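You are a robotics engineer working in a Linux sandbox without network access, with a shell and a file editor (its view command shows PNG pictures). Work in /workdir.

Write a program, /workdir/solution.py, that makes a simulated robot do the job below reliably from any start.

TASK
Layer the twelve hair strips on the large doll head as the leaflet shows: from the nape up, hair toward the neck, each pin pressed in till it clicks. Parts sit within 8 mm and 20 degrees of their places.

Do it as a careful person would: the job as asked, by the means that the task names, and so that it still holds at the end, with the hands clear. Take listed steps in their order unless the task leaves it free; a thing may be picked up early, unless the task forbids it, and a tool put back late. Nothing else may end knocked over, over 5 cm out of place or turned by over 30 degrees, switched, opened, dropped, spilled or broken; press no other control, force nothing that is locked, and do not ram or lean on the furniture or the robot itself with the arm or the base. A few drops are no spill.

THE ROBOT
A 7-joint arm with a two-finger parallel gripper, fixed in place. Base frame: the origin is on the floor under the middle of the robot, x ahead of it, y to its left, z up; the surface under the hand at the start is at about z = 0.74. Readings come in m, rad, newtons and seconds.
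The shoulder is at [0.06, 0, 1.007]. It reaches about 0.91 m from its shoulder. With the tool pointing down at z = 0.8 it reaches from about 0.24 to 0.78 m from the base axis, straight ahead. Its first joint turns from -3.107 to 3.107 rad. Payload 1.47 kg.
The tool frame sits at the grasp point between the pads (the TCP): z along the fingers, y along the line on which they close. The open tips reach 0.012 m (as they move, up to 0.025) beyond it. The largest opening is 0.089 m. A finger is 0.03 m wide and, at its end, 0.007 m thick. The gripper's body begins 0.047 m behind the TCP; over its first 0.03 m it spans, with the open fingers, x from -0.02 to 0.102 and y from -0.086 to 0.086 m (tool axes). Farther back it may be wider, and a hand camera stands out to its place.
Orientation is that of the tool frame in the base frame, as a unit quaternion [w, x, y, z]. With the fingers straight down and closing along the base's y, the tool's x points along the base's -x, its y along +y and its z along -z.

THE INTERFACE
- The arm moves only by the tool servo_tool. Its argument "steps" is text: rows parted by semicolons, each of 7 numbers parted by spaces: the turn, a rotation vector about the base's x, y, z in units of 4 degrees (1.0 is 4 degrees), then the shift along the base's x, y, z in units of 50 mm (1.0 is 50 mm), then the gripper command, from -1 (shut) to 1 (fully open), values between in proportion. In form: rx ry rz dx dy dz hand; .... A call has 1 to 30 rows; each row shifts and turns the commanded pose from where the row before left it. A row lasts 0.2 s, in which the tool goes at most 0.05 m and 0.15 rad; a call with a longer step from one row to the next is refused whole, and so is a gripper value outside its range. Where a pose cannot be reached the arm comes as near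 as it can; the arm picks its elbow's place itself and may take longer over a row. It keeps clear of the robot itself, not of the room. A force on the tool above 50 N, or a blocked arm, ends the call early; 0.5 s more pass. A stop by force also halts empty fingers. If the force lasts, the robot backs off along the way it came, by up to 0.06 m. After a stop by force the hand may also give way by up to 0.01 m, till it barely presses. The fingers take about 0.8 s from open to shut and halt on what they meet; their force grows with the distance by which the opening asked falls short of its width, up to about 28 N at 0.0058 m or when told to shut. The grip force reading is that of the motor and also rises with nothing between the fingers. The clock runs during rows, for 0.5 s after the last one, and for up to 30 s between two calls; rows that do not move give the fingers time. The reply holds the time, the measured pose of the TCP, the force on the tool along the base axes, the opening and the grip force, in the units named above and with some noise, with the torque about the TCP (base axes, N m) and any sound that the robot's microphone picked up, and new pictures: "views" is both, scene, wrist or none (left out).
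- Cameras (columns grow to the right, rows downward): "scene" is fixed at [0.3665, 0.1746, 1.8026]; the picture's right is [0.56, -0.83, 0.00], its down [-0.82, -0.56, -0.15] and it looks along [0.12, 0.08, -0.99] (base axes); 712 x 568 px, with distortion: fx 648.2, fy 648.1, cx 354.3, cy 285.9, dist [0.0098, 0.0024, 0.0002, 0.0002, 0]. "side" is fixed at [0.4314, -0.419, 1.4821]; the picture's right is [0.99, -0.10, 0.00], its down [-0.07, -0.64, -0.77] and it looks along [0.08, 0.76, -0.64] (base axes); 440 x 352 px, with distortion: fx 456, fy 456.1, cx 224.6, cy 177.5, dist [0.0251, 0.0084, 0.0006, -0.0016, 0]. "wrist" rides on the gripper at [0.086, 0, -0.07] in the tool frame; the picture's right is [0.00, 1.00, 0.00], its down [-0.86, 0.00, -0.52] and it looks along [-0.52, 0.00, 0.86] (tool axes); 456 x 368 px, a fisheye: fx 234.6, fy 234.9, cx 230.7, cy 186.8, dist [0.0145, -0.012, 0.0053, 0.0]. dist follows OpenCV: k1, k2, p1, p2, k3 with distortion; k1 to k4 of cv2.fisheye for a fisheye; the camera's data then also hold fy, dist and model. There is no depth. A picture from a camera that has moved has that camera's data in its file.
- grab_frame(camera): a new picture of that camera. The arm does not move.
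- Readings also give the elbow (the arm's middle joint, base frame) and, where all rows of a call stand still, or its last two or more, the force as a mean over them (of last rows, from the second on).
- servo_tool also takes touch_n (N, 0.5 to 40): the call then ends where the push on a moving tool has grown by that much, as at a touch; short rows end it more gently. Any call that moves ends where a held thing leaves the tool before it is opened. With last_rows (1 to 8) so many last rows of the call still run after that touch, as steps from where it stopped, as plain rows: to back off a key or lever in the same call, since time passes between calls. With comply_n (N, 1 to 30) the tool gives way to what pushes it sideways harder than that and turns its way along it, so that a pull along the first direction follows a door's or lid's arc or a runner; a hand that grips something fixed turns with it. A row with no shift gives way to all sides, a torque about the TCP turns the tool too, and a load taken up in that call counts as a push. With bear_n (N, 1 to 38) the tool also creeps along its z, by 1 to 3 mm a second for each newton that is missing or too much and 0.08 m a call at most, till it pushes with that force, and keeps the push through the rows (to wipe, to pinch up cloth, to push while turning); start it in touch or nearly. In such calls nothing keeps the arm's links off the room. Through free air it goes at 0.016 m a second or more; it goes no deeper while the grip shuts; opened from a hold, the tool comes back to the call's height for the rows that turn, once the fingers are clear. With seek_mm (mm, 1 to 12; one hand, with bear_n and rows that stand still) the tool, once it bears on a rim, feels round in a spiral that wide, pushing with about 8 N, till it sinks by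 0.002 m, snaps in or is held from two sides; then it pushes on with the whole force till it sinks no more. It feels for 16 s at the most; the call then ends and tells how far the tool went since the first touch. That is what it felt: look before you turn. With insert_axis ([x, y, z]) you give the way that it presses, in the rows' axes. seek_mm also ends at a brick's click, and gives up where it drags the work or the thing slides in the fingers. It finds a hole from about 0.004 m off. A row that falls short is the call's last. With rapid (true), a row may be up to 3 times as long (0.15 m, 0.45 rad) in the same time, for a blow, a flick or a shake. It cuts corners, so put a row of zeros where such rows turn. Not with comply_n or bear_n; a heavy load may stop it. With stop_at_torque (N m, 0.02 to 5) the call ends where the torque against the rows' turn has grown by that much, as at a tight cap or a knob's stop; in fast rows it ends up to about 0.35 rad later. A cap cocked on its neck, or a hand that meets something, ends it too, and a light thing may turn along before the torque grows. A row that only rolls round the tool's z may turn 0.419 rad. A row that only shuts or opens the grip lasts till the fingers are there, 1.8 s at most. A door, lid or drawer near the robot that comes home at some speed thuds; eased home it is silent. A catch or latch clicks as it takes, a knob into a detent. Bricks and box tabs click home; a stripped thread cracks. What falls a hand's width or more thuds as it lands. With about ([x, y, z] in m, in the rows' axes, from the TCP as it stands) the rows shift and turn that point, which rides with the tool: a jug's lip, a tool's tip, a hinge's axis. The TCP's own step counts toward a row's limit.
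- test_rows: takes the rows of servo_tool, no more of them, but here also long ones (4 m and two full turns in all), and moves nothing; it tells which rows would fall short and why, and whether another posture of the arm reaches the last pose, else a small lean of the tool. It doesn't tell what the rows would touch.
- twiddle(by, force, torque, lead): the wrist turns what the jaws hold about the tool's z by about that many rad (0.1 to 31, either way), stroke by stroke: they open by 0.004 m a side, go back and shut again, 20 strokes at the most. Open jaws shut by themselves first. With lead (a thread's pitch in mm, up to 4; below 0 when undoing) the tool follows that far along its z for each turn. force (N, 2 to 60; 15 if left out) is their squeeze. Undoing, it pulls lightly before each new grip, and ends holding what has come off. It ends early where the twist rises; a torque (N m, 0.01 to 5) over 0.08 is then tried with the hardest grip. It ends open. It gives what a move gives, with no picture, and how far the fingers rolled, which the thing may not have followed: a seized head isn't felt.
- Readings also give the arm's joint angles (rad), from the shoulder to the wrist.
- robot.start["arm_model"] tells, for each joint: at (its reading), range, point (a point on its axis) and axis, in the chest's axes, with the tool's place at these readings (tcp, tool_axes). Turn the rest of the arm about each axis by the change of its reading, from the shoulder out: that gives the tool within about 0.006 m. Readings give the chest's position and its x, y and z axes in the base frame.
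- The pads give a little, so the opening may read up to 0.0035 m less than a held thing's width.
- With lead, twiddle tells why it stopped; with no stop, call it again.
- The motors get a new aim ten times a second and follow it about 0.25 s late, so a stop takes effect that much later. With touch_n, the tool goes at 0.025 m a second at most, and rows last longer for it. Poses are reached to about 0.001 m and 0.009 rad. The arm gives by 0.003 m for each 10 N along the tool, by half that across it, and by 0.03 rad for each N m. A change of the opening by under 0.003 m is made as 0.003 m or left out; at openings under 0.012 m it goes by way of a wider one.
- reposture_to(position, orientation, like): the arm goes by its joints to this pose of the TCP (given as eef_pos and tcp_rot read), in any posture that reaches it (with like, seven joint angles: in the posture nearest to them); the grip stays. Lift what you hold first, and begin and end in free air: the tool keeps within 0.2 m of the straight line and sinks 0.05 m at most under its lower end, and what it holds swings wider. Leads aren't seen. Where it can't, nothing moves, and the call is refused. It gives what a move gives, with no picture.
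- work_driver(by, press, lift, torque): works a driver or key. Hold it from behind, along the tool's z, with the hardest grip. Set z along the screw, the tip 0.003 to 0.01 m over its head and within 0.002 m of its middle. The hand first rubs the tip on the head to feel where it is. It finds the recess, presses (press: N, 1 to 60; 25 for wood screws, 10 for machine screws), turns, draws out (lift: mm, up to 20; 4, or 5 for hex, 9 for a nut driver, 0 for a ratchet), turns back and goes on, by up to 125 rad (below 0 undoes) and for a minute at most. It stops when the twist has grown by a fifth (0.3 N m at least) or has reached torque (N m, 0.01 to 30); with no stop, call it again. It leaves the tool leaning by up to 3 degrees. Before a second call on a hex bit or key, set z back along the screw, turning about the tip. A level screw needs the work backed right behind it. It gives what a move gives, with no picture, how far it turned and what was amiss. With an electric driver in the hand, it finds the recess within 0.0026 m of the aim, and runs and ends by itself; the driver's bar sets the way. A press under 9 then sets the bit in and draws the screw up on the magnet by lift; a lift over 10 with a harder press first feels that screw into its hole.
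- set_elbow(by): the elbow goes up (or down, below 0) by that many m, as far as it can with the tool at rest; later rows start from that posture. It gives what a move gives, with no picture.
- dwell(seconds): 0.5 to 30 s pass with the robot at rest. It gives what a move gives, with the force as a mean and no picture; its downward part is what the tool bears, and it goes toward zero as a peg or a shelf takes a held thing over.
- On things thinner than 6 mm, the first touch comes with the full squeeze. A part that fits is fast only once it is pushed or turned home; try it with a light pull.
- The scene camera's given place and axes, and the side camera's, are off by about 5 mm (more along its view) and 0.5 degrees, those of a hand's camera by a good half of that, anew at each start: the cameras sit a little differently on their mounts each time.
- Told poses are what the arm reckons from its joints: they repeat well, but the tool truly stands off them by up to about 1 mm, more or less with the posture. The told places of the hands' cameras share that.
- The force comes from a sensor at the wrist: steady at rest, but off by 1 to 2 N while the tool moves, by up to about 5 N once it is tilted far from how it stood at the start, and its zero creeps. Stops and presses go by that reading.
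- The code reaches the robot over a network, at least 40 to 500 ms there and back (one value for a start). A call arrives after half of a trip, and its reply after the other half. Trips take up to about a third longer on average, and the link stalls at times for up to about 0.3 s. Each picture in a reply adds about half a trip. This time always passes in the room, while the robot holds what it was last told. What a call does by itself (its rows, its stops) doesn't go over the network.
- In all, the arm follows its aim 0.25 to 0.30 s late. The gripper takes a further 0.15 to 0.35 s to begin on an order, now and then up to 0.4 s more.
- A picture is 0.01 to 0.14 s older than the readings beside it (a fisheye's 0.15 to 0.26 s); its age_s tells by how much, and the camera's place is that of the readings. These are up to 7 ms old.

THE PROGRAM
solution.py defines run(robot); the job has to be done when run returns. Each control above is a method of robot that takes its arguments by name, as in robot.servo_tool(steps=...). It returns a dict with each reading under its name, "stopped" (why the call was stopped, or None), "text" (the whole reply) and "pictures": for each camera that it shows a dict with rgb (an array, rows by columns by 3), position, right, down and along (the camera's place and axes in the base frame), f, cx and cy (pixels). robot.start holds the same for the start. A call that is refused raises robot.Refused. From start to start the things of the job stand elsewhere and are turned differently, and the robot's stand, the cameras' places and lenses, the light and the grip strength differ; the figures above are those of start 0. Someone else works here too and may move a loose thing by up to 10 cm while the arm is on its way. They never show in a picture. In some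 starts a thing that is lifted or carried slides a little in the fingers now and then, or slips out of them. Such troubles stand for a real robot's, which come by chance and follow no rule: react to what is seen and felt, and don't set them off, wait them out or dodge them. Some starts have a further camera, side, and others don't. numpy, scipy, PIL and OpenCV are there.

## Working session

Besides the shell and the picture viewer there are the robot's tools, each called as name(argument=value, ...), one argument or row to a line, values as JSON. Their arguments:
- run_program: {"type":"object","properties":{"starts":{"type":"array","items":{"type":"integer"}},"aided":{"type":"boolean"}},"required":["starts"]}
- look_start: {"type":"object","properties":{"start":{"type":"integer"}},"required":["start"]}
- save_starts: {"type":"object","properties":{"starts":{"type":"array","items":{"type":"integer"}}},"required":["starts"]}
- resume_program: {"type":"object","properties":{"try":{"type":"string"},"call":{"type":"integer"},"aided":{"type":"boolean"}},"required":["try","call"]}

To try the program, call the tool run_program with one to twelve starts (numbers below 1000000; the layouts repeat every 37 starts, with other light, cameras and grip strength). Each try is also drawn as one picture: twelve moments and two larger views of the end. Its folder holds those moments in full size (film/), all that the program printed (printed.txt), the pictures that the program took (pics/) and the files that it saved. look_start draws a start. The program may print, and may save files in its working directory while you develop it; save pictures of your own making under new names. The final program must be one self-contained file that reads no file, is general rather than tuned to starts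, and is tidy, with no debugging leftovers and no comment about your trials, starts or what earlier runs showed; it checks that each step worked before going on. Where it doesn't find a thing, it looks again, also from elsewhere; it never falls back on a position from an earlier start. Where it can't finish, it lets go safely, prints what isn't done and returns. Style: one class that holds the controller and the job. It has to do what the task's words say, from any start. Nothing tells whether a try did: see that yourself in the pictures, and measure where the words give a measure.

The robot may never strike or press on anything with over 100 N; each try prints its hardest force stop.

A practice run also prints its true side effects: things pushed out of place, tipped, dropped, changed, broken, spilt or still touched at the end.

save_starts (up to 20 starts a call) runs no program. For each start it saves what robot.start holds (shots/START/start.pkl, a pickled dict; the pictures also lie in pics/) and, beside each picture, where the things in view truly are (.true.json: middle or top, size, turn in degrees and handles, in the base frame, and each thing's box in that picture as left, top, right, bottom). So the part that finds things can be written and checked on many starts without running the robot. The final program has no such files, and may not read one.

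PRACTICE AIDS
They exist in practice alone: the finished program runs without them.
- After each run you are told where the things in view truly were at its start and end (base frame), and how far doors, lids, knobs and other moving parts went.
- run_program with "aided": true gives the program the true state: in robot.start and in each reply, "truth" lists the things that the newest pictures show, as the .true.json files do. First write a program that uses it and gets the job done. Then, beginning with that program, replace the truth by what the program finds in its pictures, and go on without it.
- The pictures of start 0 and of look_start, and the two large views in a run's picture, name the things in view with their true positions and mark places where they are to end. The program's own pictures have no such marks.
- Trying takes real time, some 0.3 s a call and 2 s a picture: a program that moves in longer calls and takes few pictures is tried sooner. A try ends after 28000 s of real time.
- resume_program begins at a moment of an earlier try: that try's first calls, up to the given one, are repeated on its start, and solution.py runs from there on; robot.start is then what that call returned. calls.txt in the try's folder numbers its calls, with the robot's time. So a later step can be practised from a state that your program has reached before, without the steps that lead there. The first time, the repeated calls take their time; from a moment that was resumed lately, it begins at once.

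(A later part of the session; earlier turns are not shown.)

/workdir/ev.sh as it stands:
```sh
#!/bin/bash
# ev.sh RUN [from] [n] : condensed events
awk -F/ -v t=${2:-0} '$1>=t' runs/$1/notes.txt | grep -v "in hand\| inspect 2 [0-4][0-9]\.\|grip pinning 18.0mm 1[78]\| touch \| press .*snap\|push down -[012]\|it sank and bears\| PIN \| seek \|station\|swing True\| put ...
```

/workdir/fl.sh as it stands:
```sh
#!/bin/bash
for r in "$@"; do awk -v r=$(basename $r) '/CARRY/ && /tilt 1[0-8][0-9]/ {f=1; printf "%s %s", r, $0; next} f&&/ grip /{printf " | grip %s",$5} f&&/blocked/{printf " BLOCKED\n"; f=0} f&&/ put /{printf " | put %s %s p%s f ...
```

View /workdir/v/a.png

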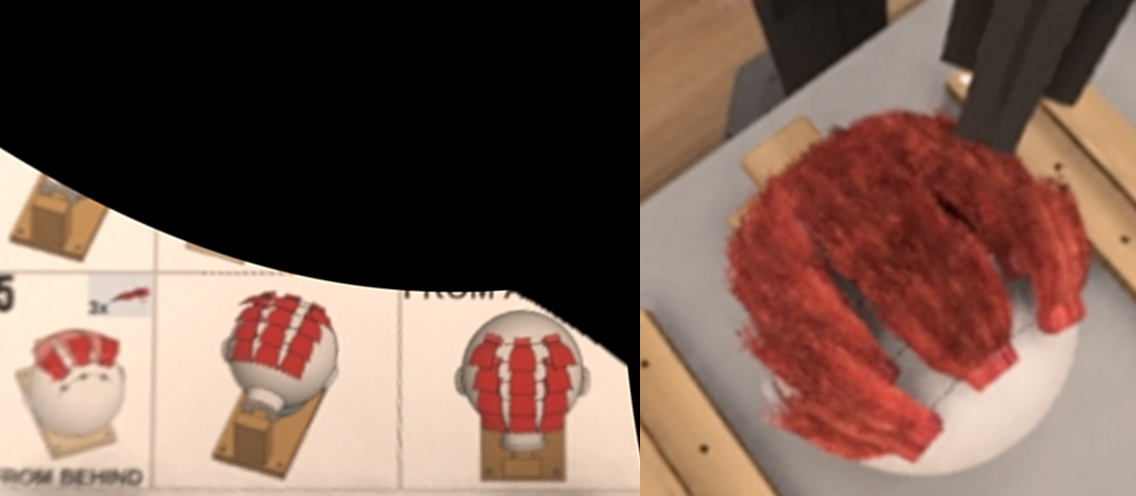

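run_program(
  starts=[95,96,97,99,100,103,104,105,106,107,108,109],
)

```text
start 95: the program ran to its end; ended at 1613 s after 946 calls; force stops 0; side effects: none; picture: runs/016_start95/film.png
truly, at the start (base frame, m): pinned hair strip middle [0.575, -0.011, 0.744], turned -105.0 degrees; pinned hair strip middle [0.747, -0.166, 0.744], turned 91.0 degrees; pinned hair strip middle [0.541, -0.281, 0.744], turned 140.0 degrees; pinned hair strip middle [0.639, -0.309, 0.751], turned 9.0 degrees; pinned hair strip middle [0.792, -0.232, 0.744], turned 76.0 degrees; pinned hair strip middle [0.479, -0.071, 0.744], turned -44.0 degrees; pinned hair strip middle [0.537, -0.39, 0.751], turned -153.0 degrees; pinned hair strip middle [0.728, -0.413, 0.744], turned 4.0 degrees; pinned hair strip middle [0.812, -0.179, 0.744], turned -84.0 degrees; pinned hair strip middle [0.473, -0.305, 0.744], turned 128.0 degrees; pinned hair strip middle [0.718, -0.235, 0.744], turned 179.0 degrees; pinned hair strip middle [0.812, -0.396, 0.748], turned 112.0 degrees
truly, at the end (base frame, m): pinned hair strip middle [0.603, -0.236, 0.886], turned -81.0 degrees; pinned hair strip middle [0.58, -0.202, 0.889], turned -89.0 degrees; pinned hair strip middle [0.603, -0.167, 0.886], turned -101.0 degrees; pinned hair strip middle [0.626, -0.24, 0.882], turned -76.0 degrees; pinned hair strip middle [0.6, -0.202, 0.895], turned -90.0 degrees; pinned hair strip middle [0.582, -0.17, 0.881], turned -100.0 degrees; pinned hair strip middle [0.564, -0.231, 0.869], turned -81.0 degrees; pinned hair strip middle [0.622, -0.202, 0.895], turned -90.0 degrees; pinned hair strip middle [0.582, -0.233, 0.882], turned -83.0 degrees; pinned hair strip middle [0.562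, -0.202, 0.876], turned -90.0 degrees; pinned hair strip middle [0.564, -0.173, 0.869], turned -100.0 degrees; pinned hair strip middle [0.626, -0.164, 0.882], turned -103.0 degrees; leaflet middle [0.946, -0.202, 0.873], turned -90.0 degrees; lace card middle [0.645, 0.072, 0.748], turned 3.0 degrees; doll eye box middle [0.535, 0.07, 0.748], turned -6.0 degrees; doll hairbrush middle [0.771, 0.07, 0.748], turned -2.0 degrees
truly, parts that move: teal mailer right inner wall turns from 90 (shut) to 0 (open) degrees: 0 at the start, 0 to 0 on the way, 0 at the end; teal mailer right wall top turns from 90 (shut) to 0 (open) degrees: 0 at the start, 0 to 0 on the way, 0 at the end; teal mailer right front ear turns from 90 (shut) to 0 (open) degrees: -0 at the start, -0 to -0 on the way, -0 at the end
All twelve strips are pinned.
cpu 196

start 96: the program ran to its end; ended at 1619 s after 921 calls; force stops 0; side effects: none; picture: runs/016_start96/film.png
truly, at the start (base frame, m): pinned hair strip middle [0.231, 0.462, 0.744], turned -47.0 degrees; pinned hair strip middle [0.415, 0.376, 0.744], turned -139.0 degrees; pinned hair strip middle [0.352, 0.444, 0.751], turned -146.0 degrees; pinned hair strip middle [0.466, 0.344, 0.744], turned -50.0 degrees; pinned hair strip middle [0.235, 0.267, 0.744], turned -52.0 degrees; pinned hair strip middle [0.202, 0.374, 0.752], turned 93.0 degrees; pinned hair strip middle [0.536, 0.326, 0.748], turned -71.0 degrees; pinned hair strip middle [0.557, 0.206, 0.744], turned -15.0 degrees; pinned hair strip middle [0.446, 0.463, 0.744], turned -178.0 degrees; pinned hair strip middle [0.345, 0.169, 0.744], turned 17.0 degrees; pinned hair strip middle [0.509, 0.425, 0.744], turned -159.0 degrees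; pinned hair strip middle [0.609, 0.331, 0.756], turned 45.0 degrees; doll eye box middle [0.117, 0.428, 0.748], turned 39.0 degrees; lace card middle [0.193, 0.507, 0.748], turned 48.0 degrees
truly, at the end (base frame, m): pinned hair strip middle [0.309, 0.276, 0.869], turned -54.0 degrees; pinned hair strip middle [0.333, 0.308, 0.886], turned -54.0 degrees; pinned hair strip middle [0.365, 0.246, 0.881], turned -36.0 degrees; pinned hair strip middle [0.341, 0.267, 0.889], turned -44.0 degrees; pinned hair strip middle [0.4, 0.273, 0.883], turned -33.0 degrees; pinned hair strip middle [0.371, 0.297, 0.895], turned -43.0 degrees; pinned hair strip middle [0.32, 0.291, 0.881], turned -54.0 degrees; pinned hair strip middle [0.347, 0.327, 0.882], turned -59.0 degrees; pinned hair strip middle [0.35, 0.235, 0.869], turned -35.0 degrees; pinned hair strip middle [0.381, 0.26, 0.886], turned -37.0 degrees; pinned hair strip middle [0.328, 0.254, 0.876], turned -45.0 degrees; pinned hair strip middle [0.355, 0.282, 0.895], turned -45.0 degrees; leaflet middle [0.599, 0.526, 0.873], turned -45.0 degrees; lace card middle [0.193, 0.507, 0.748], turned 48.0 degrees; doll eye box middle [0.117, 0.428, 0.748], turned 39.0 degrees; doll hairbrush middle [0.283, 0.595, 0.748], turned 43.0 degrees
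truly, parts that move: teal mailer right inner wall turns from 90 (shut) to 0 (open) degrees: 0 at the start, 0 to 0 on the way, 0 at the end; teal mailer right wall top turns from 90 (shut) to 0 (open) degrees: 0 at the start, 0 to 0 on the way, 0 at the end
All twelve strips are pinned.
cpu 283

start 97: the program ran to its end; ended at 1225 s after 678 calls; force stops 0; side effects: none; picture: runs/016_start97/film.png
truly, at the start (base frame, m): pinned hair strip middle [0.564, 0.51, 0.744], turned -55.0 degrees; pinned hair strip middle [0.648, 0.305, 0.744], turned 53.0 degrees; pinned hair strip middle [0.395, 0.284, 0.751], turned 60.0 degrees; pinned hair strip middle [0.675, 0.361, 0.744], turned 43.0 degrees; pinned hair strip middle [0.488, 0.412, 0.744], turned -61.0 degrees; pinned hair strip middle [0.571, 0.099, 0.744], turned 145.0 degrees; pinned hair strip middle [0.452, 0.195, 0.744], turned -83.0 degrees; pinned hair strip middle [0.581, 0.352, 0.744], turned -55.0 degrees; pinned hair strip middle [0.677, 0.227, 0.744], turned -142.0 degrees; pinned hair strip middle [0.608, 0.421, 0.754], turned 120.0 degrees; pinned hair strip middle [0.727, 0.062, 0.744], turned 24.0 degrees; pinned hair strip middle [0.75, 0.263, 0.748], turned 104.0 degrees; doll eye box middle [0.329, 0.357, 0.748], turned 39.0 degrees; teal mailer right inner wall middle [0.32, 0.493, 0.741], turned to 0.0 degrees (shut 90.0, open 0.0); lace card middle [0.405, 0.436, 0.748], turned 48.0 degrees; teal mailer right front ear middle [0.187, 0.489, 0.741], turned to -0.0 degrees (shut 90.0, open 0.0)
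truly, at the end (base frame, m): pinned hair strip middle [0.577, 0.175, 0.881], turned -36.0 degrees; pinned hair strip middle [0.594, 0.188, 0.886], turned -35.0 degrees; pinned hair strip middle [0.562, 0.164, 0.869], turned -35.0 degrees; pinned hair strip middle [0.521, 0.206, 0.869], turned -56.0 degrees; pinned hair strip middle [0.544, 0.238, 0.885], turned -59.0 degrees; pinned hair strip middle [0.532, 0.221, 0.881], turned -55.0 degrees; pinned hair strip middle [0.612, 0.202, 0.882], turned -31.0 degrees; pinned hair strip middle [0.553, 0.196, 0.889], turned -45.0 degrees; pinned hair strip middle [0.567, 0.211, 0.895], turned -45.0 degrees; pinned hair strip middle [0.559, 0.256, 0.882], turned -58.0 degrees; pinned hair strip middle [0.54, 0.184, 0.876], turned -46.0 degrees; pinned hair strip middle [0.583, 0.226, 0.895], turned -45.0 degrees; leaflet middle [0.812, 0.455, 0.873], turned -45.0 degrees; lace card middle [0.405, 0.436, 0.748], turned 48.0 degrees; doll eye box middle [0.329, 0.357, 0.748], turned 39.0 degrees; doll hairbrush middle [0.496, 0.524, 0.748], turned 43.0 degrees
truly, parts that move: teal mailer right inner wall turns from 90 (shut) to 0 (open) degrees: 0 at the start, 0 to 0 on the way, 0 at the end; teal mailer right front ear turns from 90 (shut) to 0 (open) degrees: -0 at the start, -0 to -0 on the way, -0 at the end; teal mailer right wall top turns from 90 (shut) to 0 (open) degrees: 0 at the start, 0 to 0 on the way, 0 at the end
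All twelve strips are pinned.
cpu 164

start 99: the program ran to its end; ended at 1098 s after 655 calls; force stops 0; side effects: none; picture: runs/016_start99/film.png
truly, at the start (base frame, m): pinned hair strip middle [0.61, 0.458, 0.744], turned -11.0 degrees; pinned hair strip middle [0.408, 0.517, 0.751], turned 72.0 degrees; pinned hair strip middle [0.527, 0.392, 0.744], turned 78.0 degrees; pinned hair strip middle [0.461, 0.61, 0.744], turned -138.0 degrees; pinned hair strip middle [0.608, 0.349, 0.744], turned -66.0 degrees; pinned hair strip middle [0.233, 0.378, 0.744], turned 12.0 degrees; pinned hair strip middle [0.505, 0.105, 0.744], turned 79.0 degrees; pinned hair strip middle [0.461, 0.215, 0.744], turned 10.0 degrees; pinned hair strip middle [0.361, 0.241, 0.744], turned 28.0 degrees; pinned hair strip middle [0.413, 0.425, 0.754], turned 143.0 degrees; pinned hair strip middle [0.689, 0.304, 0.751], turned -136.0 degrees; pinned hair strip middle [0.678, 0.244, 0.743], turned 45.0 degrees; doll eye box middle [0.223, 0.463, 0.748], turned 39.0 degrees; teal mailer right front ear middle [0.081, 0.595, 0.741], turned to -0.0 degrees (shut 90.0, open 0.0); teal mailer right inner wall middle [0.214, 0.599, 0.741], turned to 0.0 degrees (shut 90.0, open 0.0); lace card middle [0.299, 0.542, 0.748], turned 48.0 degrees
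truly, at the end (base frame, m): pinned hair strip middle [0.471, 0.281, 0.881], turned -36.0 degrees; pinned hair strip middle [0.456, 0.271, 0.869], turned -36.0 degrees; pinned hair strip middle [0.462, 0.317, 0.895], turned -44.0 degrees; pinned hair strip middle [0.506, 0.309, 0.882], turned -33.0 degrees; pinned hair strip middle [0.488, 0.295, 0.886], turned -35.0 degrees; pinned hair strip middle [0.447, 0.302, 0.889], turned -45.0 degrees; pinned hair strip middle [0.434, 0.29, 0.876], turned -45.0 degrees; pinned hair strip middle [0.453, 0.362, 0.882], turned -58.0 degrees; pinned hair strip middle [0.439, 0.344, 0.886], turned -55.0 degrees; pinned hair strip middle [0.476, 0.333, 0.895], turned -46.0 degrees; pinned hair strip middle [0.415, 0.312, 0.869], turned -54.0 degrees; pinned hair strip middle [0.426, 0.327, 0.881], turned -55.0 degrees; leaflet middle [0.705, 0.561, 0.873], turned -45.0 degrees; lace card middle [0.299, 0.542, 0.748], turned 48.0 degrees; doll eye box middle [0.223, 0.463, 0.748], turned 39.0 degrees; doll hairbrush middle [0.39, 0.63, 0.748], turned 43.0 degrees
truly, parts that move: teal mailer right front ear turns from 90 (shut) to 0 (open) degrees: -0 at the start, -0 to -0 on the way, -0 at the end; teal mailer right inner wall turns from 90 (shut) to 0 (open) degrees: 0 at the start, 0 to 0 on the way, 0 at the end; teal mailer right wall top turns from 90 (shut) to 0 (open) degrees: 0 at the start, 0 to 0 on the way, 0 at the end; teal mailer right lid wing turns from 90 (shut) to 0 (open) degrees: 0 at the start, 0 to 0 on the way, 0 at the end
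All twelve strips are pinned.
cpu 151

start 100: the program ran to its end; ended at 1183 s after 687 calls; force stops 0; side effects: none; picture: runs/016_start100/film.png
truly, at the start (base frame, m): pinned hair strip middle [0.618, 0.017, 0.744], turned 121.0 degrees; pinned hair strip middle [0.65, 0.11, 0.744], turned -55.0 degrees; pinned hair strip middle [0.544, 0.013, 0.744], turned 110.0 degrees; pinned hair strip middle [0.659, 0.177, 0.744], turned 68.0 degrees; pinned hair strip middle [0.418, 0.226, 0.744], turned -14.0 degrees; pinned hair strip middle [0.484, 0.16, 0.75], turned -7.0 degrees; pinned hair strip middle [0.473, 0.025, 0.744], turned 40.0 degrees; pinned hair strip middle [0.425, -0.091, 0.744], turned -155.0 degrees; pinned hair strip middle [0.733, 0.158, 0.744], turned -34.0 degrees; pinned hair strip middle [0.684, -0.114, 0.744], turned -32.0 degrees; pinned hair strip middle [0.709, -0.046, 0.756], turned 0.0 degrees; pinned hair strip middle [0.715, 0.082, 0.744], turned 13.0 degrees; face plate middle [0.605, -0.365, 0.818], turned -90.0 degrees; cracked eye middle [0.55, -0.24, 0.757], turned -90.0 degrees
truly, at the end (base frame, m): pinned hair strip middle [0.553, 0.133, 0.886], turned -101.0 degrees; pinned hair strip middle [0.55, 0.098, 0.895], turned -90.0 degrees; pinned hair strip middle [0.576, 0.136, 0.882], turned -103.0 degrees; pinned hair strip middle [0.532, 0.131, 0.881], turned -103.0 degrees; pinned hair strip middle [0.532, 0.066, 0.881], turned -81.0 degrees; pinned hair strip middle [0.572, 0.098, 0.895], turned -90.0 degrees; pinned hair strip middle [0.576, 0.061, 0.883], turned -79.0 degrees; pinned hair strip middle [0.512, 0.098, 0.876], turned -89.0 degrees; pinned hair strip middle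 [0.514, 0.127, 0.869], turned -100.0 degrees; pinned hair strip middle [0.529, 0.098, 0.889], turned -89.0 degrees; pinned hair strip middle [0.553, 0.063, 0.886], turned -80.0 degrees; pinned hair strip middle [0.514, 0.069, 0.869], turned -81.0 degrees; leaflet middle [0.896, 0.098, 0.873], turned -90.0 degrees; lace card middle [0.595, 0.372, 0.748], turned 3.0 degrees; doll eye box middle [0.485, 0.37, 0.748], turned -6.0 degrees; doll hairbrush middle [0.721, 0.37, 0.748], turned -2.0 degrees
truly, parts that move: teal mailer right inner wall turns from 90 (shut) to 0 (open) degrees: 0 at the start, 0 to 0 on the way, 0 at the end; teal mailer right front ear turns from 90 (shut) to 0 (open) degrees: -0 at the start, -0 to -0 on the way, -0 at the end; teal mailer right wall top turns from 90 (shut) to 0 (open) degrees: 0 at the start, 0 to 0 on the way, 0 at the end
All twelve strips are pinned.
cpu 147

start 103: the program ran to its end; ended at 1560 s after 767 calls; force stops 0; side effects: none; picture: runs/016_start103/film.png
truly, at the start (base frame, m): pinned hair strip middle [0.327, 0.544, 0.744], turned 94.0 degrees; pinned hair strip middle [0.14, 0.533, 0.744], turned 169.0 degrees; pinned hair strip middle [0.135, 0.376, 0.744], turned 6.0 degrees; pinned hair strip middle [0.257, 0.279, 0.744], turned 113.0 degrees; pinned hair strip middle [0.442, 0.415, 0.744], turned -20.0 degrees; pinned hair strip middle [0.208, 0.335, 0.756], turned -90.0 degrees; pinned hair strip middle [0.408, 0.519, 0.744], turned -115.0 degrees; pinned hair strip middle [0.357, 0.597, 0.744], turned -122.0 degrees; pinned hair strip middle [0.417, 0.302, 0.751], turned -99.0 degrees; pinned hair strip middle [0.418, 0.584, 0.744], turned -20.0 degrees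; pinned hair strip middle [0.236, 0.618, 0.751], turned -102.0 degrees; pinned hair strip middle [0.558, 0.532, 0.744], turned 136.0 degrees
truly, at the end (base frame, m): pinned hair strip middle [0.323, 0.364, 0.869], turned -10.0 degrees; pinned hair strip middle [0.353, 0.4, 0.895], turned 1.0 degrees; pinned hair strip middle [0.32, 0.382, 0.881], turned -8.0 degrees; pinned hair strip middle [0.382, 0.364, 0.869], turned 10.0 degrees; pinned hair strip middle [0.315, 0.426, 0.883], turned -12.0 degrees; pinned hair strip middle [0.352, 0.422, 0.895], turned 0.0 degrees; pinned hair strip middle [0.387, 0.403, 0.886], turned 10.0 degrees; pinned hair strip middle [0.352, 0.362, 0.876], turned -1.0 degrees; pinned hair strip middle [0.39, 0.426, 0.882], turned 14.0 degrees; pinned hair strip middle [0.384, 0.382, 0.881], turned 10.0 degrees; pinned hair strip middle [0.352, 0.379, 0.889], turned 0.0 degrees; pinned hair strip middle [0.318, 0.403, 0.886], turned -10.0 degrees; leaflet middle [0.352, 0.746, 0.873], turned 0.0 degrees; lace card middle [0.078, 0.445, 0.748], turned 93.0 degrees; doll eye box middle [0.08, 0.335, 0.748], turned 84.0 degrees; doll hairbrush middle [0.08, 0.571, 0.748], turned 88.0 degrees
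truly, parts that move: teal mailer right inner wall turns from 90 (shut) to 0 (open) degrees: 0 at the start, 0 to 0 on the way, 0 at the end; teal mailer right wall top turns from 90 (shut) to 0 (open) degrees: 0 at the start, 0 to 0 on the way, 0 at the end; teal mailer right back ear turns from 90 (shut) to 0 (open) degrees: 0 at the start, 0 to 0 on the way, 0 at the end
All twelve strips are pinned.
cpu 170

start 104: the program ran to its end; ended at 1340 s after 753 calls; force stops 0; side effects: none; picture: runs/016_start104/film.png
truly, at the start (base frame, m): pinned hair strip middle [0.62, 0.282, 0.744], turned -56.0 degrees; pinned hair strip middle [0.501, 0.538, 0.751], turned 9.0 degrees; pinned hair strip middle [0.402, 0.326, 0.748], turned -22.0 degrees; pinned hair strip middle [0.28, 0.365, 0.744], turned -26.0 degrees; pinned hair strip middle [0.412, 0.189, 0.747], turned -171.0 degrees; pinned hair strip middle [0.643, 0.375, 0.744], turned 161.0 degrees; pinned hair strip middle [0.488, 0.398, 0.744], turned 115.0 degrees; pinned hair strip middle [0.557, 0.366, 0.744], turned 69.0 degrees; pinned hair strip middle [0.524, 0.093, 0.744], turned -142.0 degrees; pinned hair strip middle [0.606, 0.437, 0.744], turned 120.0 degrees; pinned hair strip middle [0.708, 0.175, 0.74], turned 137.0 degrees; pinned hair strip middle [0.56, 0.204, 0.751], turned 36.0 degrees; doll eye box middle [0.258, 0.428, 0.748], turned 39.0 degrees; teal mailer right front ear middle [0.117, 0.56, 0.741], turned to -0.0 degrees (shut 90.0, open 0.0)
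truly, at the end (base frame, m): pinned hair strip middle [0.497, 0.282, 0.895], turned -44.0 degrees; pinned hair strip middle [0.506, 0.246, 0.881], turned -36.0 degrees; pinned hair strip middle [0.512, 0.297, 0.895], turned -45.0 degrees; pinned hair strip middle [0.461, 0.291, 0.881], turned -54.0 degrees; pinned hair strip middle [0.542, 0.273, 0.882], turned -31.0 degrees; pinned hair strip middle [0.495, 0.233, 0.867], turned -23.0 degrees; pinned hair strip middle [0.474, 0.308, 0.886], turned -54.0 degrees; pinned hair strip middle [0.523, 0.259, 0.886], turned -35.0 degrees; pinned hair strip middle [0.482, 0.267, 0.889], turned -44.0 degrees; pinned hair strip middle [0.47, 0.254, 0.876], turned -42.0 degrees; pinned hair strip middle [0.45, 0.277, 0.869], turned -54.0 degrees; pinned hair strip middle [0.488, 0.327, 0.882], turned -58.0 degrees; leaflet middle [0.741, 0.526, 0.873], turned -45.0 degrees; lace card middle [0.334, 0.507, 0.748], turned 48.0 degrees; doll eye box middle [0.258, 0.428, 0.748], turned 39.0 degrees; doll hairbrush middle [0.425, 0.595, 0.748], turned 43.0 degrees
truly, parts that move: teal mailer right front ear turns from 90 (shut) to 0 (open) degrees: -0 at the start, -0 to -0 on the way, -0 at the end; teal mailer right inner wall turns from 90 (shut) to 0 (open) degrees: 0 at the start, 0 to 0 on the way, 0 at the end; teal mailer right wall top turns from 90 (shut) to 0 (open) degrees: 0 at the start, 0 to 0 on the way, 0 at the end
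All twelve strips are pinned.
cpu 193

start 105: the program ran to its end; ended at 1567 s after 928 calls; force stops 1, the hardest at 50 N; side effects: none; picture: runs/016_start105/film.png
truly, at the start (base frame, m): pinned hair strip middle [0.446, 0.493, 0.744], turned 179.0 degrees; pinned hair strip middle [0.27, 0.719, 0.744], turned -54.0 degrees; pinned hair strip middle [0.193, 0.61, 0.744], turned -31.0 degrees; pinned hair strip middle [0.394, 0.573, 0.744], turned -153.0 degrees; pinned hair strip middle [0.188, 0.457, 0.744], turned -36.0 degrees; pinned hair strip middle [0.21, 0.398, 0.75], turned 138.0 degrees; pinned hair strip middle [0.379, 0.378, 0.751], turned 48.0 degrees; pinned hair strip middle [0.532, 0.544, 0.748], turned 83.0 degrees; pinned hair strip middle [0.305, 0.345, 0.744], turned -39.0 degrees; pinned hair strip middle [0.545, 0.426, 0.754], turned -164.0 degrees; pinned hair strip middle [0.496, 0.357, 0.748], turned -167.0 degrees; pinned hair strip middle [0.457, 0.609, 0.744], turned 120.0 degrees; face plate middle [0.686, 0.17, 0.818], turned -45.0 degrees; cracked eye middle [0.559, 0.219, 0.757], turned -45.0 degrees; blue eye middle [0.68, 0.189, 0.804], turned -45.0 degrees
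truly, at the end (base frame, m): pinned hair strip middle [0.305, 0.444, 0.889], turned -45.0 degrees; pinned hair strip middle [0.292, 0.431, 0.876], turned -46.0 degrees; pinned hair strip middle [0.329, 0.423, 0.881], turned -36.0 degrees; pinned hair strip middle [0.284, 0.468, 0.881], turned -55.0 degrees; pinned hair strip middle [0.311, 0.503, 0.882], turned -58.0 degrees; pinned hair strip middle [0.315, 0.412, 0.869], turned -35.0 degrees; pinned hair strip middle [0.365, 0.45, 0.882], turned -32.0 degrees; pinned hair strip middle [0.297, 0.485, 0.886], turned -55.0 degrees; pinned hair strip middle [0.335, 0.474, 0.895], turned -45.0 degrees; pinned hair strip middle [0.32, 0.458, 0.895], turned -45.0 degrees; pinned hair strip middle [0.346, 0.436, 0.886], turned -35.0 degrees; pinned hair strip middle [0.274, 0.453, 0.87], turned -53.0 degrees; leaflet middle [0.569, 0.7, 0.873], turned -45.0 degrees; lace card middle [0.158, 0.684, 0.748], turned 48.0 degrees; doll eye box middle [0.081, 0.605, 0.748], turned 39.0 degrees; doll hairbrush middle [0.248, 0.771, 0.748], turned 43.0 degrees
truly, parts that move: teal mailer right inner wall turns from 90 (shut) to 0 (open) degrees: 0 at the start, 0 to 0 on the way, 0 at the end; teal mailer right wall top turns from 90 (shut) to 0 (open) degrees: 0 at the start, 0 to 0 on the way, 0 at the end; teal mailer right front ear turns from 90 (shut) to 0 (open) degrees: -0 at the start, -0 to -0 on the way, -0 at the end
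All twelve strips are pinned.
cpu 282

start 106: the program ran to its end; ended at 1544 s after 929 calls; force stops 0; side effects: none; picture: runs/016_start106/film.png
truly, at the start (base frame, m): pinned hair strip middle [0.389, 0.444, 0.751], turned -92.0 degrees; pinned hair strip middle [0.624, 0.487, 0.744], turned 32.0 degrees; pinned hair strip middle [0.434, 0.66, 0.744], turned 84.0 degrees; pinned hair strip middle [0.362, 0.566, 0.744], turned 120.0 degrees; pinned hair strip middle [0.538, 0.546, 0.744], turned -10.0 degrees; pinned hair strip middle [0.284, 0.417, 0.748], turned -128.0 degrees; pinned hair strip middle [0.436, 0.256, 0.744], turned 120.0 degrees; pinned hair strip middle [0.372, 0.36, 0.752], turned -24.0 degrees; pinned hair strip middle [0.609, 0.289, 0.755], turned -95.0 degrees; pinned hair strip middle [0.573, 0.228, 0.751], turned -132.0 degrees; pinned hair strip middle [0.555, 0.361, 0.744], turned 173.0 degrees; pinned hair strip middle [0.539, 0.459, 0.744], turned -68.0 degrees
truly, at the end (base frame, m): pinned hair strip middle [0.506, 0.379, 0.882], turned -32.0 degrees; pinned hair strip middle [0.488, 0.365, 0.886], turned -35.0 degrees; pinned hair strip middle [0.439, 0.414, 0.886], turned -56.0 degrees; pinned hair strip middle [0.415, 0.383, 0.869], turned -54.0 degrees; pinned hair strip middle [0.434, 0.361, 0.876], turned -46.0 degrees; pinned hair strip middle [0.426, 0.397, 0.881], turned -53.0 degrees; pinned hair strip middle [0.471, 0.352, 0.881], turned -35.0 degrees; pinned hair strip middle [0.453, 0.433, 0.882], turned -59.0 degrees; pinned hair strip middle [0.476, 0.404, 0.895], turned -46.0 degrees; pinned hair strip middle [0.456, 0.341, 0.869], turned -35.0 degrees; pinned hair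 strip middle [0.461, 0.388, 0.895], turned -45.0 degrees; pinned hair strip middle [0.447, 0.373, 0.889], turned -45.0 degrees; leaflet middle [0.705, 0.632, 0.873], turned -45.0 degrees; lace card middle [0.299, 0.613, 0.748], turned 48.0 degrees; doll eye box middle [0.223, 0.534, 0.748], turned 39.0 degrees; doll hairbrush middle [0.39, 0.701, 0.748], turned 43.0 degrees
truly, parts that move: teal mailer right inner wall turns from 90 (shut) to 0 (open) degrees: 0 at the start, 0 to 0 on the way, 0 at the end; teal mailer right wall top turns from 90 (shut) to 0 (open) degrees: 0 at the start, 0 to 0 on the way, 0 at the end; teal mailer right front ear turns from 90 (shut) to 0 (open) degrees: -0 at the start, -0 to -0 on the way, -0 at the end
All twelve strips are pinned.
cpu 203

start 107: the program ran to its end; ended at 1100 s after 663 calls; force stops 0; side effects: none; picture: runs/016_start107/film.png
truly, at the start (base frame, m): pinned hair strip middle [0.274, 0.659, 0.751], turned 18.0 degrees; pinned hair strip middle [0.321, 0.579, 0.744], turned 0.0 degrees; pinned hair strip middle [0.463, 0.607, 0.744], turned 44.0 degrees; pinned hair strip middle [0.203, 0.65, 0.744], turned -29.0 degrees; pinned hair strip middle [0.434, 0.515, 0.744], turned 86.0 degrees; pinned hair strip middle [0.22, 0.487, 0.748], turned -55.0 degrees; pinned hair strip middle [0.464, 0.325, 0.744], turned -53.0 degrees; pinned hair strip middle [0.406, 0.234, 0.744], turned -179.0 degrees; pinned hair strip middle [0.283, 0.323, 0.744], turned 0.0 degrees; pinned hair strip middle [0.417, 0.441, 0.744], turned -5.0 degrees; pinned hair strip middle [0.52, 0.401, 0.751], turned -169.0 degrees; pinned hair strip middle [0.366, 0.624, 0.744], turned 27.0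 degrees; doll eye box middle [0.081, 0.605, 0.748], turned 39.0 degrees
truly, at the end (base frame, m): pinned hair strip middle [0.305, 0.444, 0.889], turned -45.0 degrees; pinned hair strip middle [0.298, 0.485, 0.886], turned -54.0 degrees; pinned hair strip middle [0.273, 0.453, 0.869], turned -54.0 degrees; pinned hair strip middle [0.284, 0.468, 0.881], turned -55.0 degrees; pinned hair strip middle [0.329, 0.423, 0.881], turned -36.0 degrees; pinned hair strip middle [0.335, 0.474, 0.895], turned -45.0 degrees; pinned hair strip middle [0.347, 0.436, 0.886], turned -34.0 degrees; pinned hair strip middle [0.314, 0.412, 0.869], turned -37.0 degrees; pinned hair strip middle [0.32, 0.458, 0.895], turned -45.0 degrees; pinned hair strip middle [0.311, 0.503, 0.882], turned -58.0 degrees; pinned hair strip middle [0.293, 0.431, 0.876], turned -45.0 degrees; pinned hair strip middle [0.365, 0.45, 0.882], turned -32.0 degrees; leaflet middle [0.564, 0.703, 0.873], turned -45.0 degrees; lace card middle [0.158, 0.684, 0.748], turned 48.0 degrees; doll eye box middle [0.081, 0.605, 0.748], turned 39.0 degrees; doll hairbrush middle [0.248, 0.771, 0.748], turned 43.0 degrees
truly, parts that move: teal mailer right inner wall turns from 90 (shut) to 0 (open) degrees: 0 at the start, 0 to 0 on the way, 0 at the end
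All twelve strips are pinned.
cpu 152

start 108: the program ran to its end; ended at 1550 s after 729 calls; force stops 0; side effects: none; picture: runs/016_start108/film.png
truly, at the start (base frame, m): pinned hair strip middle [0.606, 0.064, 0.744], turned -62.0 degrees; pinned hair strip middle [0.462, 0.04, 0.748], turned -46.0 degrees; pinned hair strip middle [0.643, -0.093, 0.744], turned 67.0 degrees; pinned hair strip middle [0.329, -0.081, 0.744], turned -63.0 degrees; pinned hair strip middle [0.324, 0.061, 0.744], turned -165.0 degrees; pinned hair strip middle [0.414, -0.053, 0.751], turned 179.0 degrees; pinned hair strip middle [0.502, -0.338, 0.751], turned 150.0 degrees; pinned hair strip middle [0.351, -0.328, 0.749], turned 157.0 degrees; pinned hair strip middle [0.488, -0.235, 0.744], turned -166.0 degrees; pinned hair strip middle [0.549, -0.086, 0.744], turned -105.0 degrees; pinned hair strip middle [0.332, -0.16, 0.748], turned -162.0 degrees; pinned hair strip middle [0.579, -0.183, 0.744], turned 36.0 degrees; leaflet middle [0.796, -0.152, 0.873], turned -90.0 degrees; cracked eye middle [0.45, -0.49, 0.757], turned -90.0 degrees
truly, at the end (base frame, m): pinned hair strip middle [0.432, -0.12, 0.881], turned -100.0 degrees; pinned hair strip middle [0.45, -0.152, 0.895], turned -90.0 degrees; pinned hair strip middle [0.411, -0.151, 0.877], turned -93.0 degrees; pinned hair strip middle [0.453, -0.187, 0.886], turned -79.0 degrees; pinned hair strip middle [0.414, -0.123, 0.869], turned -99.0 degrees; pinned hair strip middle [0.472, -0.152, 0.895], turned -89.0 degrees; pinned hair strip middle [0.414, -0.185, 0.868], turned -69.0 degrees; pinned hair strip middle [0.476, -0.189, 0.882], turned -77.0 degrees; pinned hair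 strip middle [0.453, -0.117, 0.886], turned -101.0 degrees; pinned hair strip middle [0.43, -0.152, 0.889], turned -90.0 degrees; pinned hair strip middle [0.476, -0.114, 0.882], turned -103.0 degrees; pinned hair strip middle [0.432, -0.184, 0.881], turned -82.0 degrees; leaflet middle [0.796, -0.152, 0.873], turned -90.0 degrees; lace card middle [0.495, 0.122, 0.748], turned 3.0 degrees; doll eye box middle [0.385, 0.12, 0.748], turned -6.0 degrees; doll hairbrush middle [0.621, 0.12, 0.748], turned -2.0 degrees
truly, parts that move: teal mailer right inner wall turns from 90 (shut) to 0 (open) degrees: 0 at the start, 0 to 0 on the way, 0 at the end; teal mailer right front ear turns from 90 (shut) to 0 (open) degrees: -0 at the start, -0 to -0 on the way, -0 at the end; teal mailer right wall top turns from 90 (shut) to 0 (open) degrees: 0 at the start, 0 to 0 on the way, 0 at the end
All twelve strips are pinned.
cpu 149

start 109: the program ran to its end; ended at 1499 s after 807 calls; force stops 0; side effects: none; picture: runs/016_start109/film.png
truly, at the start (base frame, m): pinned hair strip middle [0.524, 0.282, 0.744], turned 155.0 degrees; pinned hair strip middle [0.569, 0.357, 0.749], turned 159.0 degrees; pinned hair strip middle [0.606, 0.258, 0.744], turned -171.0 degrees; pinned hair strip middle [0.312, 0.254, 0.744], turned 127.0 degrees; pinned hair strip middle [0.459, 0.031, 0.747], turned 80.0 degrees; pinned hair strip middle [0.429, 0.348, 0.751], turned 19.0 degrees; pinned hair strip middle [0.474, 0.248, 0.751], turned -131.0 degrees; pinned hair strip middle [0.555, 0.036, 0.751], turned 64.0 degrees; pinned hair strip middle [0.682, 0.265, 0.744], turned -131.0 degrees; pinned hair strip middle [0.648, -0.017, 0.744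], turned -42.0 degrees; pinned hair strip middle [0.577, 0.203, 0.744], turned -151.0 degrees; pinned hair strip middle [0.752, 0.104, 0.75], turned 44.0 degrees; doll eye box middle [0.258, 0.286, 0.748], turned 39.0 degrees; lace card middle [0.334, 0.366, 0.748], turned 48.0 degrees
truly, at the end (base frame, m): pinned hair strip middle [0.506, 0.105, 0.881], turned -36.0 degrees; pinned hair strip middle [0.497, 0.14, 0.895], turned -44.0 degrees; pinned hair strip middle [0.492, 0.094, 0.869], turned -35.0 degrees; pinned hair strip middle [0.461, 0.15, 0.881], turned -54.0 degrees; pinned hair strip middle [0.512, 0.156, 0.895], turned -45.0 degrees; pinned hair strip middle [0.482, 0.126, 0.889], turned -45.0 degrees; pinned hair strip middle [0.542, 0.132, 0.882], turned -31.0 degrees; pinned hair strip middle [0.488, 0.185, 0.882], turned -57.0 degrees; pinned hair strip middle [0.45, 0.136, 0.869], turned -56.0 degrees; pinned hair strip middle [0.469, 0.113, 0.876], turned -45.0 degrees; pinned hair strip middle [0.523, 0.118, 0.886], turned -34.0 degrees; pinned hair strip middle [0.474, 0.167, 0.886], turned -54.0 degrees; leaflet middle [0.741, 0.384, 0.873], turned -45.0 degrees; lace card middle [0.334, 0.366, 0.748], turned 48.0 degrees; doll eye box middle [0.258, 0.286, 0.748], turned 39.0 degrees; doll hairbrush middle [0.425, 0.453, 0.748], turned 43.0 degrees
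truly, parts that move: teal mailer right inner wall turns from 90 (shut) to 0 (open) degrees: 0 at the start, 0 to 0 on the way, 0 at the end; teal mailer right wall top turns from 90 (shut) to 0 (open) degrees: 0 at the start, 0 to 0 on the way, 0 at the end
All twelve strips are pinned.
cpu 200
```

```bash
cd /workdir; cp -r src src_016; cp solution.py sol_016.py; grep "STOP" runs/016*/notes.txt | grep -v "it sank and bears" | cut -c6-220 | head -30; echo ---; grep "heard" runs/016*/notes.txt | cut -c6-120 | head; echo ---; grep "NO CLICK\|pick blocked\|review .* \[.*[1-9].*\]$" runs/016*/notes.txt | cut -c6-170 | head -40; echo ---; grep " search " runs/016*/notes.txt | grep -v " 12 0 " | cut -c6-110;  ./fl.sh runs/016*
```

```text
016_start105/notes.txt:686/407    STOP stopped in row 1: the held thing left the tool; the commanded pose is now the measured one [1.1 -2.6 7.0] 0.0mm
016_start105/notes.txt:995/587    STOP the held thing left the tool; the commanded pose is now the measured one [0.5 1.0 0.3] 0.0mm
016_start105/notes.txt:1078/635    STOP stopped in row 5: the held thing left the tool; the commanded pose is now the measured one [-0.1 1.3 -0.3] 0.0mm
016_start105/notes.txt:1424/843    STOP stopped in row 1: the force on the tool passed its limit at 50 N (the readings are from after the stop); the commanded pose is now the measured one [0.6 -3.2 11.3] 0.0mm
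016_start106/notes.txt:865/520    STOP stopped in row 2: the held thing left the tool; the commanded pose is now the measured one [0.3 0.3 -0.5] 0.0mm
---
016_start108/notes.txt:227/93     heard: pop
---
016_start104/notes.txt:229/116 review [0, 18, 0, 9, 27, 18, 18, 27, 18, 0, 27, 0] [0, 0, 0, 9, 27, 18, 18, 27, 18, 0, 27, 0]
016_start108/notes.txt:258/111 review [0, 18, 0, 18, 27, 18, 18, 27, 27, 0, 27, 0] [0, 0, 0, 18, 27, 18, 18, 27, 27, 0, 27, 0]
016_start108/notes.txt:489/229 review [0, 27, 0, 27, 27, 27, 27, 27, 27, 9, 27, 9] [0, 0, 0, 0, 0, 27, 27, 27, 27, 9, 27, 9]
016_start95/notes.txt:191/98 press -5.1mm [5.3 9.1 15.6] NO CLICK
---
016_start105/notes.txt:1039/622 search 3 9 [29, 35, 40]
016_start106/notes.txt:925/566 search 4 8 [22, 29, 33, 47]
016_start109/notes.txt:796/428 search 5 7 [28, 35, 36, 38, 121]
016_start96/notes.txt:931/533 search 2 10 [29, 269]
016_start96/notes.txt:1014/582 search 2 10 [28, 241]
016_start96/notes.txt:1195/682 search 1 11 [245]
016_start96/notes.txt:1287/732 search 1 11 [263]
016_start96/notes.txt:1378/785 search 1 11 [278]
016_start96/notes.txt:1462/834 search 1 11 [227]
016_105 1252/746  [206, -54, 12] hair 165 tilt 171 hand 0,4 cost 13.2 hair | grip 28.1 | put t172> 0.8 p0 f1 -> t172> 1
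016_105 1290/767  [134, -60, 11] hair 90 tilt 172 hand -43,-4 cost 6.3 pin | grip 4.1 | put t70> 0.4 p74 f5 -> t17> 8
016_106 1234/741  [139, 91, 12] hair 169 tilt 171 hand 7,-4 cost 10.6 pin | grip 4.1 | put t172> -0.4 p7 f0 -> t173> 1
016_106 1270/761  [121, -60, 11] hair 91 tilt 173 hand -43,2 cost 6.4 pin | grip 4.1 | put t70> 0.7 p74 f5 -> t18> 5
016_99 871/519  [39, 73, 11] hair -10 tilt 173 hand 64,-6 cost 7.2 pin | grip 4.0 | put t75> -0.1 p-42 f1 -> t18> 8
```

```bash
cd /workdir; ./ev.sh 016_start104 0 50; echo; ./ev.sh 016_start108 0 50; for r in 104 108; do grep -A5 "PIN 0 " runs/016_start$r/notes.txt | cut -c1-130; done
```

```text
44/30 search 12 0 [20, 24, 24, 24, 25, 26, 27, 29, 29, 30, 31, 32]
229/116 review [0, 18, 0, 9, 27, 18, 18, 27, 18, 0, 27, 0] [0, 0, 0, 9, 27, 18, 18, 27, 18, 0, 27, 0]
496/273 PUSH at [93, 18, 4] hair -66 tilt 18 hand -28,0 cost -1.8 z1 [48.0, -27.0]
521/281 pushed [52.1 14.6 -0.4] [-0.8 0.7 -0.6]
607/332 CARRY at [78, -87, 4] hair 168 tilt 17 hand 2,12 cost 7.0 end skew 14
726/396 PUSH at [66, 89, 4] hair -20 tilt 18 hand -28,-12 cost -2.6 z1 [72.0, -19.0]
746/403 pushed [64.1 37.6 0.1] [-1.5 0.2 -0.4]
766/417 CARRY at [130, 86, 4] hair -7 tilt 18 hand -17,-1 cost 4.1 end
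879/485 CARRY at [-136, -6, 7] hair 51 tilt 31 hand -0,-3 cost 4.6 end skew 28
1000/555 PUSH at [-45, 98, 7] hair -157 tilt 26 hand -28,0 cost -1.0 z15 [-72.0, -19.0]
1021/561 pushed [-38.1 -64.3 0.0] [-1.8 1.1 1.5]
1053/578 PUSH at [-99, 70, 4] hair -149 tilt 17 hand -28,-12 cost -1.0 z1 [-18.0, 18.0]
1078/589 pushed [-24.5 -0.2 0.1] [-0.9 0.0 -0.3]
1103/606 CARRY at [-107, 82, 7] hair -139 tilt 46 hand 46,1 cost 5.2 length
1218/674 CARRY at [-20, -101, 10] hair -99 tilt 0 hand -37,-0 cost 1.8 end
1333/747 review [0, 27, 0, 18, 27, 18, 27, 27, 27, 9, 27, 9] [0, 0, 0, 0, 0, 0, 0, 0, 0, 0, 0, 0]

57/29 search 12 0 [16, 25, 27, 27, 29, 29, 30, 31, 31, 33, 35, 36]
227/93     heard: pop
258/111 review [0, 18, 0, 18, 27, 18, 18, 27, 27, 0, 27, 0] [0, 0, 0, 18, 27, 18, 18, 27, 27, 0, 27, 0]
489/229 review [0, 27, 0, 27, 27, 27, 27, 27, 27, 9, 27, 9] [0, 0, 0, 0, 0, 27, 27, 27, 27, 9, 27, 9]
506/237 CARRY at [146, 215, 4] hair -151 tilt 18 hand -5,1 cost 2.5 hair
633/299 CARRY at [-131, 71, 4] hair -153 tilt 18 hand 55,-1 cost 3.5 hair
661/310    go failed [0.623, -0.201, 0.804] [0.305, -0.083, 0.797] [-0.923, -0.19, -0.061, 3.049, 1.454, 0.951
780/368 CARRY at [2, 191, 9] hair -136 tilt 46 hand -1,-12 cost 4.9 length skew 7
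917/431 PUSH at [-109, -177, 8] hair 72 tilt 55 hand 14,0 cost -3.6 z1 [25.0, -43.0]
945/441 pushed [4.9 -7.3 -0.6] [-0.1 0.6 -0.4]
964/453 CARRY at [28, -84, 4] hair 104 tilt 18 hand 50,-0 cost 2.5 hair
1014/473 put t18
1122/527 CARRY at [-105, -181, 9] hair 85 tilt 55 hand 12,-4 cost 4.2 length skew 7
1269/592 CARRY at [-46, 99, 10] hair 89 tilt 1 hand -37,-0 cost 2.5 hair
1400/658 CARRY at [-127, -9, 7] hair 105 tilt 31 hand -1,-6 cost 3.6 length
1450/677 put t18
1541/722 review [0, 27, 0, 27, 27, 27, 27, 27, 27, 9, 27, 9] [0, 0, 0, 0, 0, 0, 0, 0, 0, 0, 0, 0]
83/40 PIN 0 at [159, -38, 4] hair 26 tilt 18 fails 0 hand 11,0 cost 0.5 lean -7
98/46 grip pinning 18.0mm 17.9mm
110/52 in hand 1.0 0.0
114/53 touch -0.4mm [0.2 -0.7 0.6]
122/59 press -1.9mm [8.1 3.7 21.0] snap
151/78 inspect 2 22.7 <606.2 436.9 743.6 y120 t18> <606.7 436.4 743.7 y120 t18>
96/37 PIN 0 at [42, -186, 11] hair 60 tilt 3 fails 0 hand -1,2 cost 0.0 lean -0
112/43 grip pinning 18.0mm 17.8mm
127/50 in hand 1.0 0.0
131/51 touch 5.6mm [-1.1 -1.6 0.4]
149/52 seek 0.2mm ['the tool went since the first touch: [0.0015, -0.001, -0.0003]']
154/55 press -1.0mm [-2.5 3.2 15.4] snap
```

```bash
cd /workdir; for r in 104 108; do awk -F/ '$1>=140 && $1<=500' runs/016_start$r/notes.txt | grep -v "inspect\|in hand\|grip pinning 18.0mm 1[78]" | cut -c1-150; echo; done; awk '$1>=86 && $1<=95' runs/016_start108/full.txt | cut -c1-170; grep -n "pop" runs/016_start104/*.txt | cut -c1-200 | head;  awk -F/ '$1>=1380 && $1<=1470' runs/016_start105/notes.txt | cut -c1-200; awk '$1>=838 && $1<=848' runs/016_start105/full.txt | cut -c1-190
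```

```text
151/78 PIN 1 at [177, 33, 4] hair -15 tilt 18 fails 0 hand 4,0 cost 1.7 lean -14
183/93 touch 6.5mm [70.7mm 0.1 -55.1mm]
200/94 seek 0.2mm ['the tool went since the first touch: [0.0022, 0.0038, -0.0037]']
203/96 press -1.0mm [6.3 10.2 17.4] snap
229/116 review [0, 18, 0, 9, 27, 18, 18, 27, 18, 0, 27, 0] [0, 0, 0, 9, 27, 18, 18, 27, 18, 0, 27, 0]
245/124 PIN 2 at [64, -225, -1] hair 2 tilt 5 fails 0 hand 5,1 cost 1.5 lean -0
280/143 touch -0.1mm [-0.3 -0.3 1.0]
286/147 press -2.0mm [-1.6 2.2 14.9] snap
306/160 PIN 3 at [175, 179, 10] hair -126 tilt 2 fails 0 hand 6,1 cost 0.5 lean 7
340/179 touch 3.1mm [-1.1 -1.2 -0.6]
350/187 press -1.2mm [5.7 3.5 17.2] snap
373/202 PIN 4 at [-124, -153, 4] hair 83 tilt 17 fails 0 hand 10,-2 cost 1.5 lean -7
406/220 touch -0.1mm [0.2 -0.3 0.7]
414/226 press -1.4mm [2.5 4.6 19.4] snap
432/238 PIN 5 at [-103, 212, 4] hair -161 tilt 18 fails 0 hand 11,0 cost 2.3 lean -7
459/253 touch 1.0mm [1.0 -1.1 0.6]
465/258 press -0.8mm [-0.3 2.7 14.4] snap
496/273 PUSH at [93, 18, 4] hair -66 tilt 18 fails 0 hand -28,0 cost -1.8 z1 [48.0, -27.0]

149/52 seek 0.2mm ['the tool went since the first touch: [0.0015, -0.001, -0.0003]']
154/55 press -1.0mm [-2.5 3.2 15.4] snap
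179/70 PIN 1 at [183, 58, 4] hair -24 tilt 18 fails 0 hand 11,1 cost 0.4 lean -7
213/85 touch 4.9mm [0.3 -0.4 -99.4mm]
225/92 press -0.6mm [3.5 2.9 22.3] snap
227/93     heard: pop
258/111 review [0, 18, 0, 18, 27, 18, 18, 27, 27, 0, 27, 0] [0, 0, 0, 18, 27, 18, 18, 27, 27, 0, 27, 0]
276/120 PIN 2 at [-136, 213, 4] hair 105 tilt 18 fails 0 hand 18,1 cost 1.0 lean -0
314/137 touch 3.3mm [-0.6 -1.0 -31.6mm]
320/141 press -0.5mm [-0.2 -0.2 15.5] snap
346/154 PIN 3 at [119, -32, 4] hair -54 tilt 18 fails 0 hand 25,0 cost 0.2 lean 7
385/172 touch 3.9mm [0.3 -1.7 -0.9]
398/180 press -0.9mm [5.4 -0.2 16.8] snap
426/195 PIN 4 at [89, 66, 4] hair 166 tilt 18 fails 0 hand 4,-1 cost 1.6 lean -14
460/212 touch 0.1mm [0.2 -0.4 0.6]
467/216 press -1.5mm [0.8 4.7 13.1] snap
489/229 review [0, 27, 0, 27, 27, 27, 27, 27, 27, 9, 27, 9] [0, 0, 0, 0, 0, 27, 27, 27, 27, 9, 27, 9]

86 215.0 [ 0.4279 -0.1524  0.9181] [-0.42, -0.38, -0.02, 2.68, 0.29, 0.52, -0.67] [-0.2  0.2  2.6] 0.0178 
87 216.7 [ 0.4286 -0.1524  0.917 ] [-0.42, -0.37, -0.02, 2.68, 0.29, 0.52, -0.67] [-0.1  0.3  3.9] 0.0178 
88 218.4 [ 0.43   -0.1526  0.9154] [-0.41, -0.36, -0.02, 2.68, 0.29, 0.51, -0.67] [-0.8 -0.6  4.2] 0.0178 
89 220.1 [ 0.4304 -0.1527  0.915 ] [-0.41, -0.36, -0.02, 2.68, 0.29, 0.51, -0.67] [-2.   1.1  6.6] 0.0178 
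90 221.8 [ 0.4307 -0.1525  0.9147] [-0.41, -0.36, -0.02, 2.68, 0.29, 0.51, -0.66] [-4.9  0.8 10.1] 0.0178 
91 223.5 [ 0.431  -0.1526  0.9145] [-0.41, -0.35, -0.02, 2.67, 0.29, 0.51, -0.66] [-7.9  2.3 13.6] 0.0178 
92 225.1 [ 0.4314 -0.1528  0.914 ] [-0.41, -0.35, -0.02, 2.67, 0.29, 0.51, -0.66] [-12.8   3.4  18.3] 0.0178 
93 226.6 [ 0.4302 -0.1523  0.9148] [-0.41, -0.36, -0.02, 2.68, 0.3, 0.5, -0.67] [ 2.3 -0.3  3.1] 0.0178 
94 228.6 [ 0.4294 -0.1522  0.9124] [-0.41, -0.36, -0.02, 2.69, 0.3, 0.49, -0.66] [ 0.22 -0.37  0.09] 0.0248 
95 230.0 [ 0.4191 -0.1521  0.9392] [-0.44, -0.45, -0.02, 2.68, 0.26, 0.6, -0.64] [ 0.1  0.  -0.5] 0.0248 
1380/819 press -1.6mm [-0.2 -3.9 14.5] snap
1405/837 inspect 2 23.5 <188.2 455.6 744.0 y-43 t17> <185.7 458.6 744.0 y-39 t17>
1405/837 CARRY at [-105, 90, 4] hair -177 tilt 17 fails 2 hand -8,-6 cost 7.3 hair skew 28
1424/843    STOP stopped in row 1: the force on the tool passed its limit at 50 N (the readings are from after the stop); the commanded pose is now the measured one [0.6 -3.2 11.3] 0.0mm
1424/843 grip hair 36.1mm 0.0mm
1447/854 inspect 2 28.7 <181.5 460.6 744.1 y-40 t17> <188.2 455.6 744.0 y-43 t17>
1447/854 CARRY at [-106, 98, 4] hair -176 tilt 17 fails 3 hand 39,-3 cost 7.5 hair skew 0
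1468/861 grip hair 27.2mm 27.2mm
838 1412.9 [0.2024 0.4488 0.813 ] [1.35, 0.32, 0.04, 2.11, -0.45, 0.89, -0.91] [-0.01  1.    0.55] 0.0461 
839 1414.6 [0.1817 0.4455 0.8336] [1.37, 0.26, 0.07, 2.12, -0.42, 0.94, -0.9] [0.1 1.2 0.1] 0.0461 
840 1418.4 [0.1551 0.4456 0.821 ] [1.22, 0.13, 0.17, 2.39, -0.29, 0.52, -2.82] [-0.2  1.2  0.8] 0.0461 
841 1419.4 [0.1765 0.4478 0.7995] [1.27, 0.2, 0.06, 2.38, -0.29, 0.45, -2.86] [-0.4  1.4  0.4] 0.0461 
842 1421.6 [0.1807 0.4508 0.7723] [1.27, 0.28, 0.05, 2.37, -0.34, 0.38, -2.83] [-0.3  1.4  0.7] 0.0461 
843 1423.8 [0.1818 0.4503 0.7789] [1.27, 0.26, 0.05, 2.37, -0.34, 0.4, -2.83] [ 0.6  -3.23 11.3 ] 0.0 stopped in row 1: the force on the tool passed its limit at 
844 1425.4 [0.1829 0.4503 0.7786] [1.27, 0.26, 0.05, 2.37, -0.34, 0.39, -2.83] [-0.06  0.66  2.02] 0.0464 
845 1426.3 [0.1784 0.447  0.8061] [1.25, 0.18, 0.08, 2.38, -0.3, 0.46, -2.86] [-0.2  1.6  0.4] 0.0464 
846 1427.3 [0.1767 0.448  0.7993] [1.26, 0.2, 0.08, 2.38, -0.32, 0.45, -2.84] [-0.1  1.5  0.3] 0.0464 
847 1436.2 [0.1555 0.4455 0.82  ] [1.28, 0.13, 0.11, 2.4, -0.29, 0.51, -2.82] [-0.2  1.1  0.2] 0.0464 
848 1440.6 [0.1479 0.3869 0.809 ] [1.31, 0.05, 0.03, 2.5, -0.0, 0.59, 0.31] [-0.6  1.5  0.3] 0.0464 
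```

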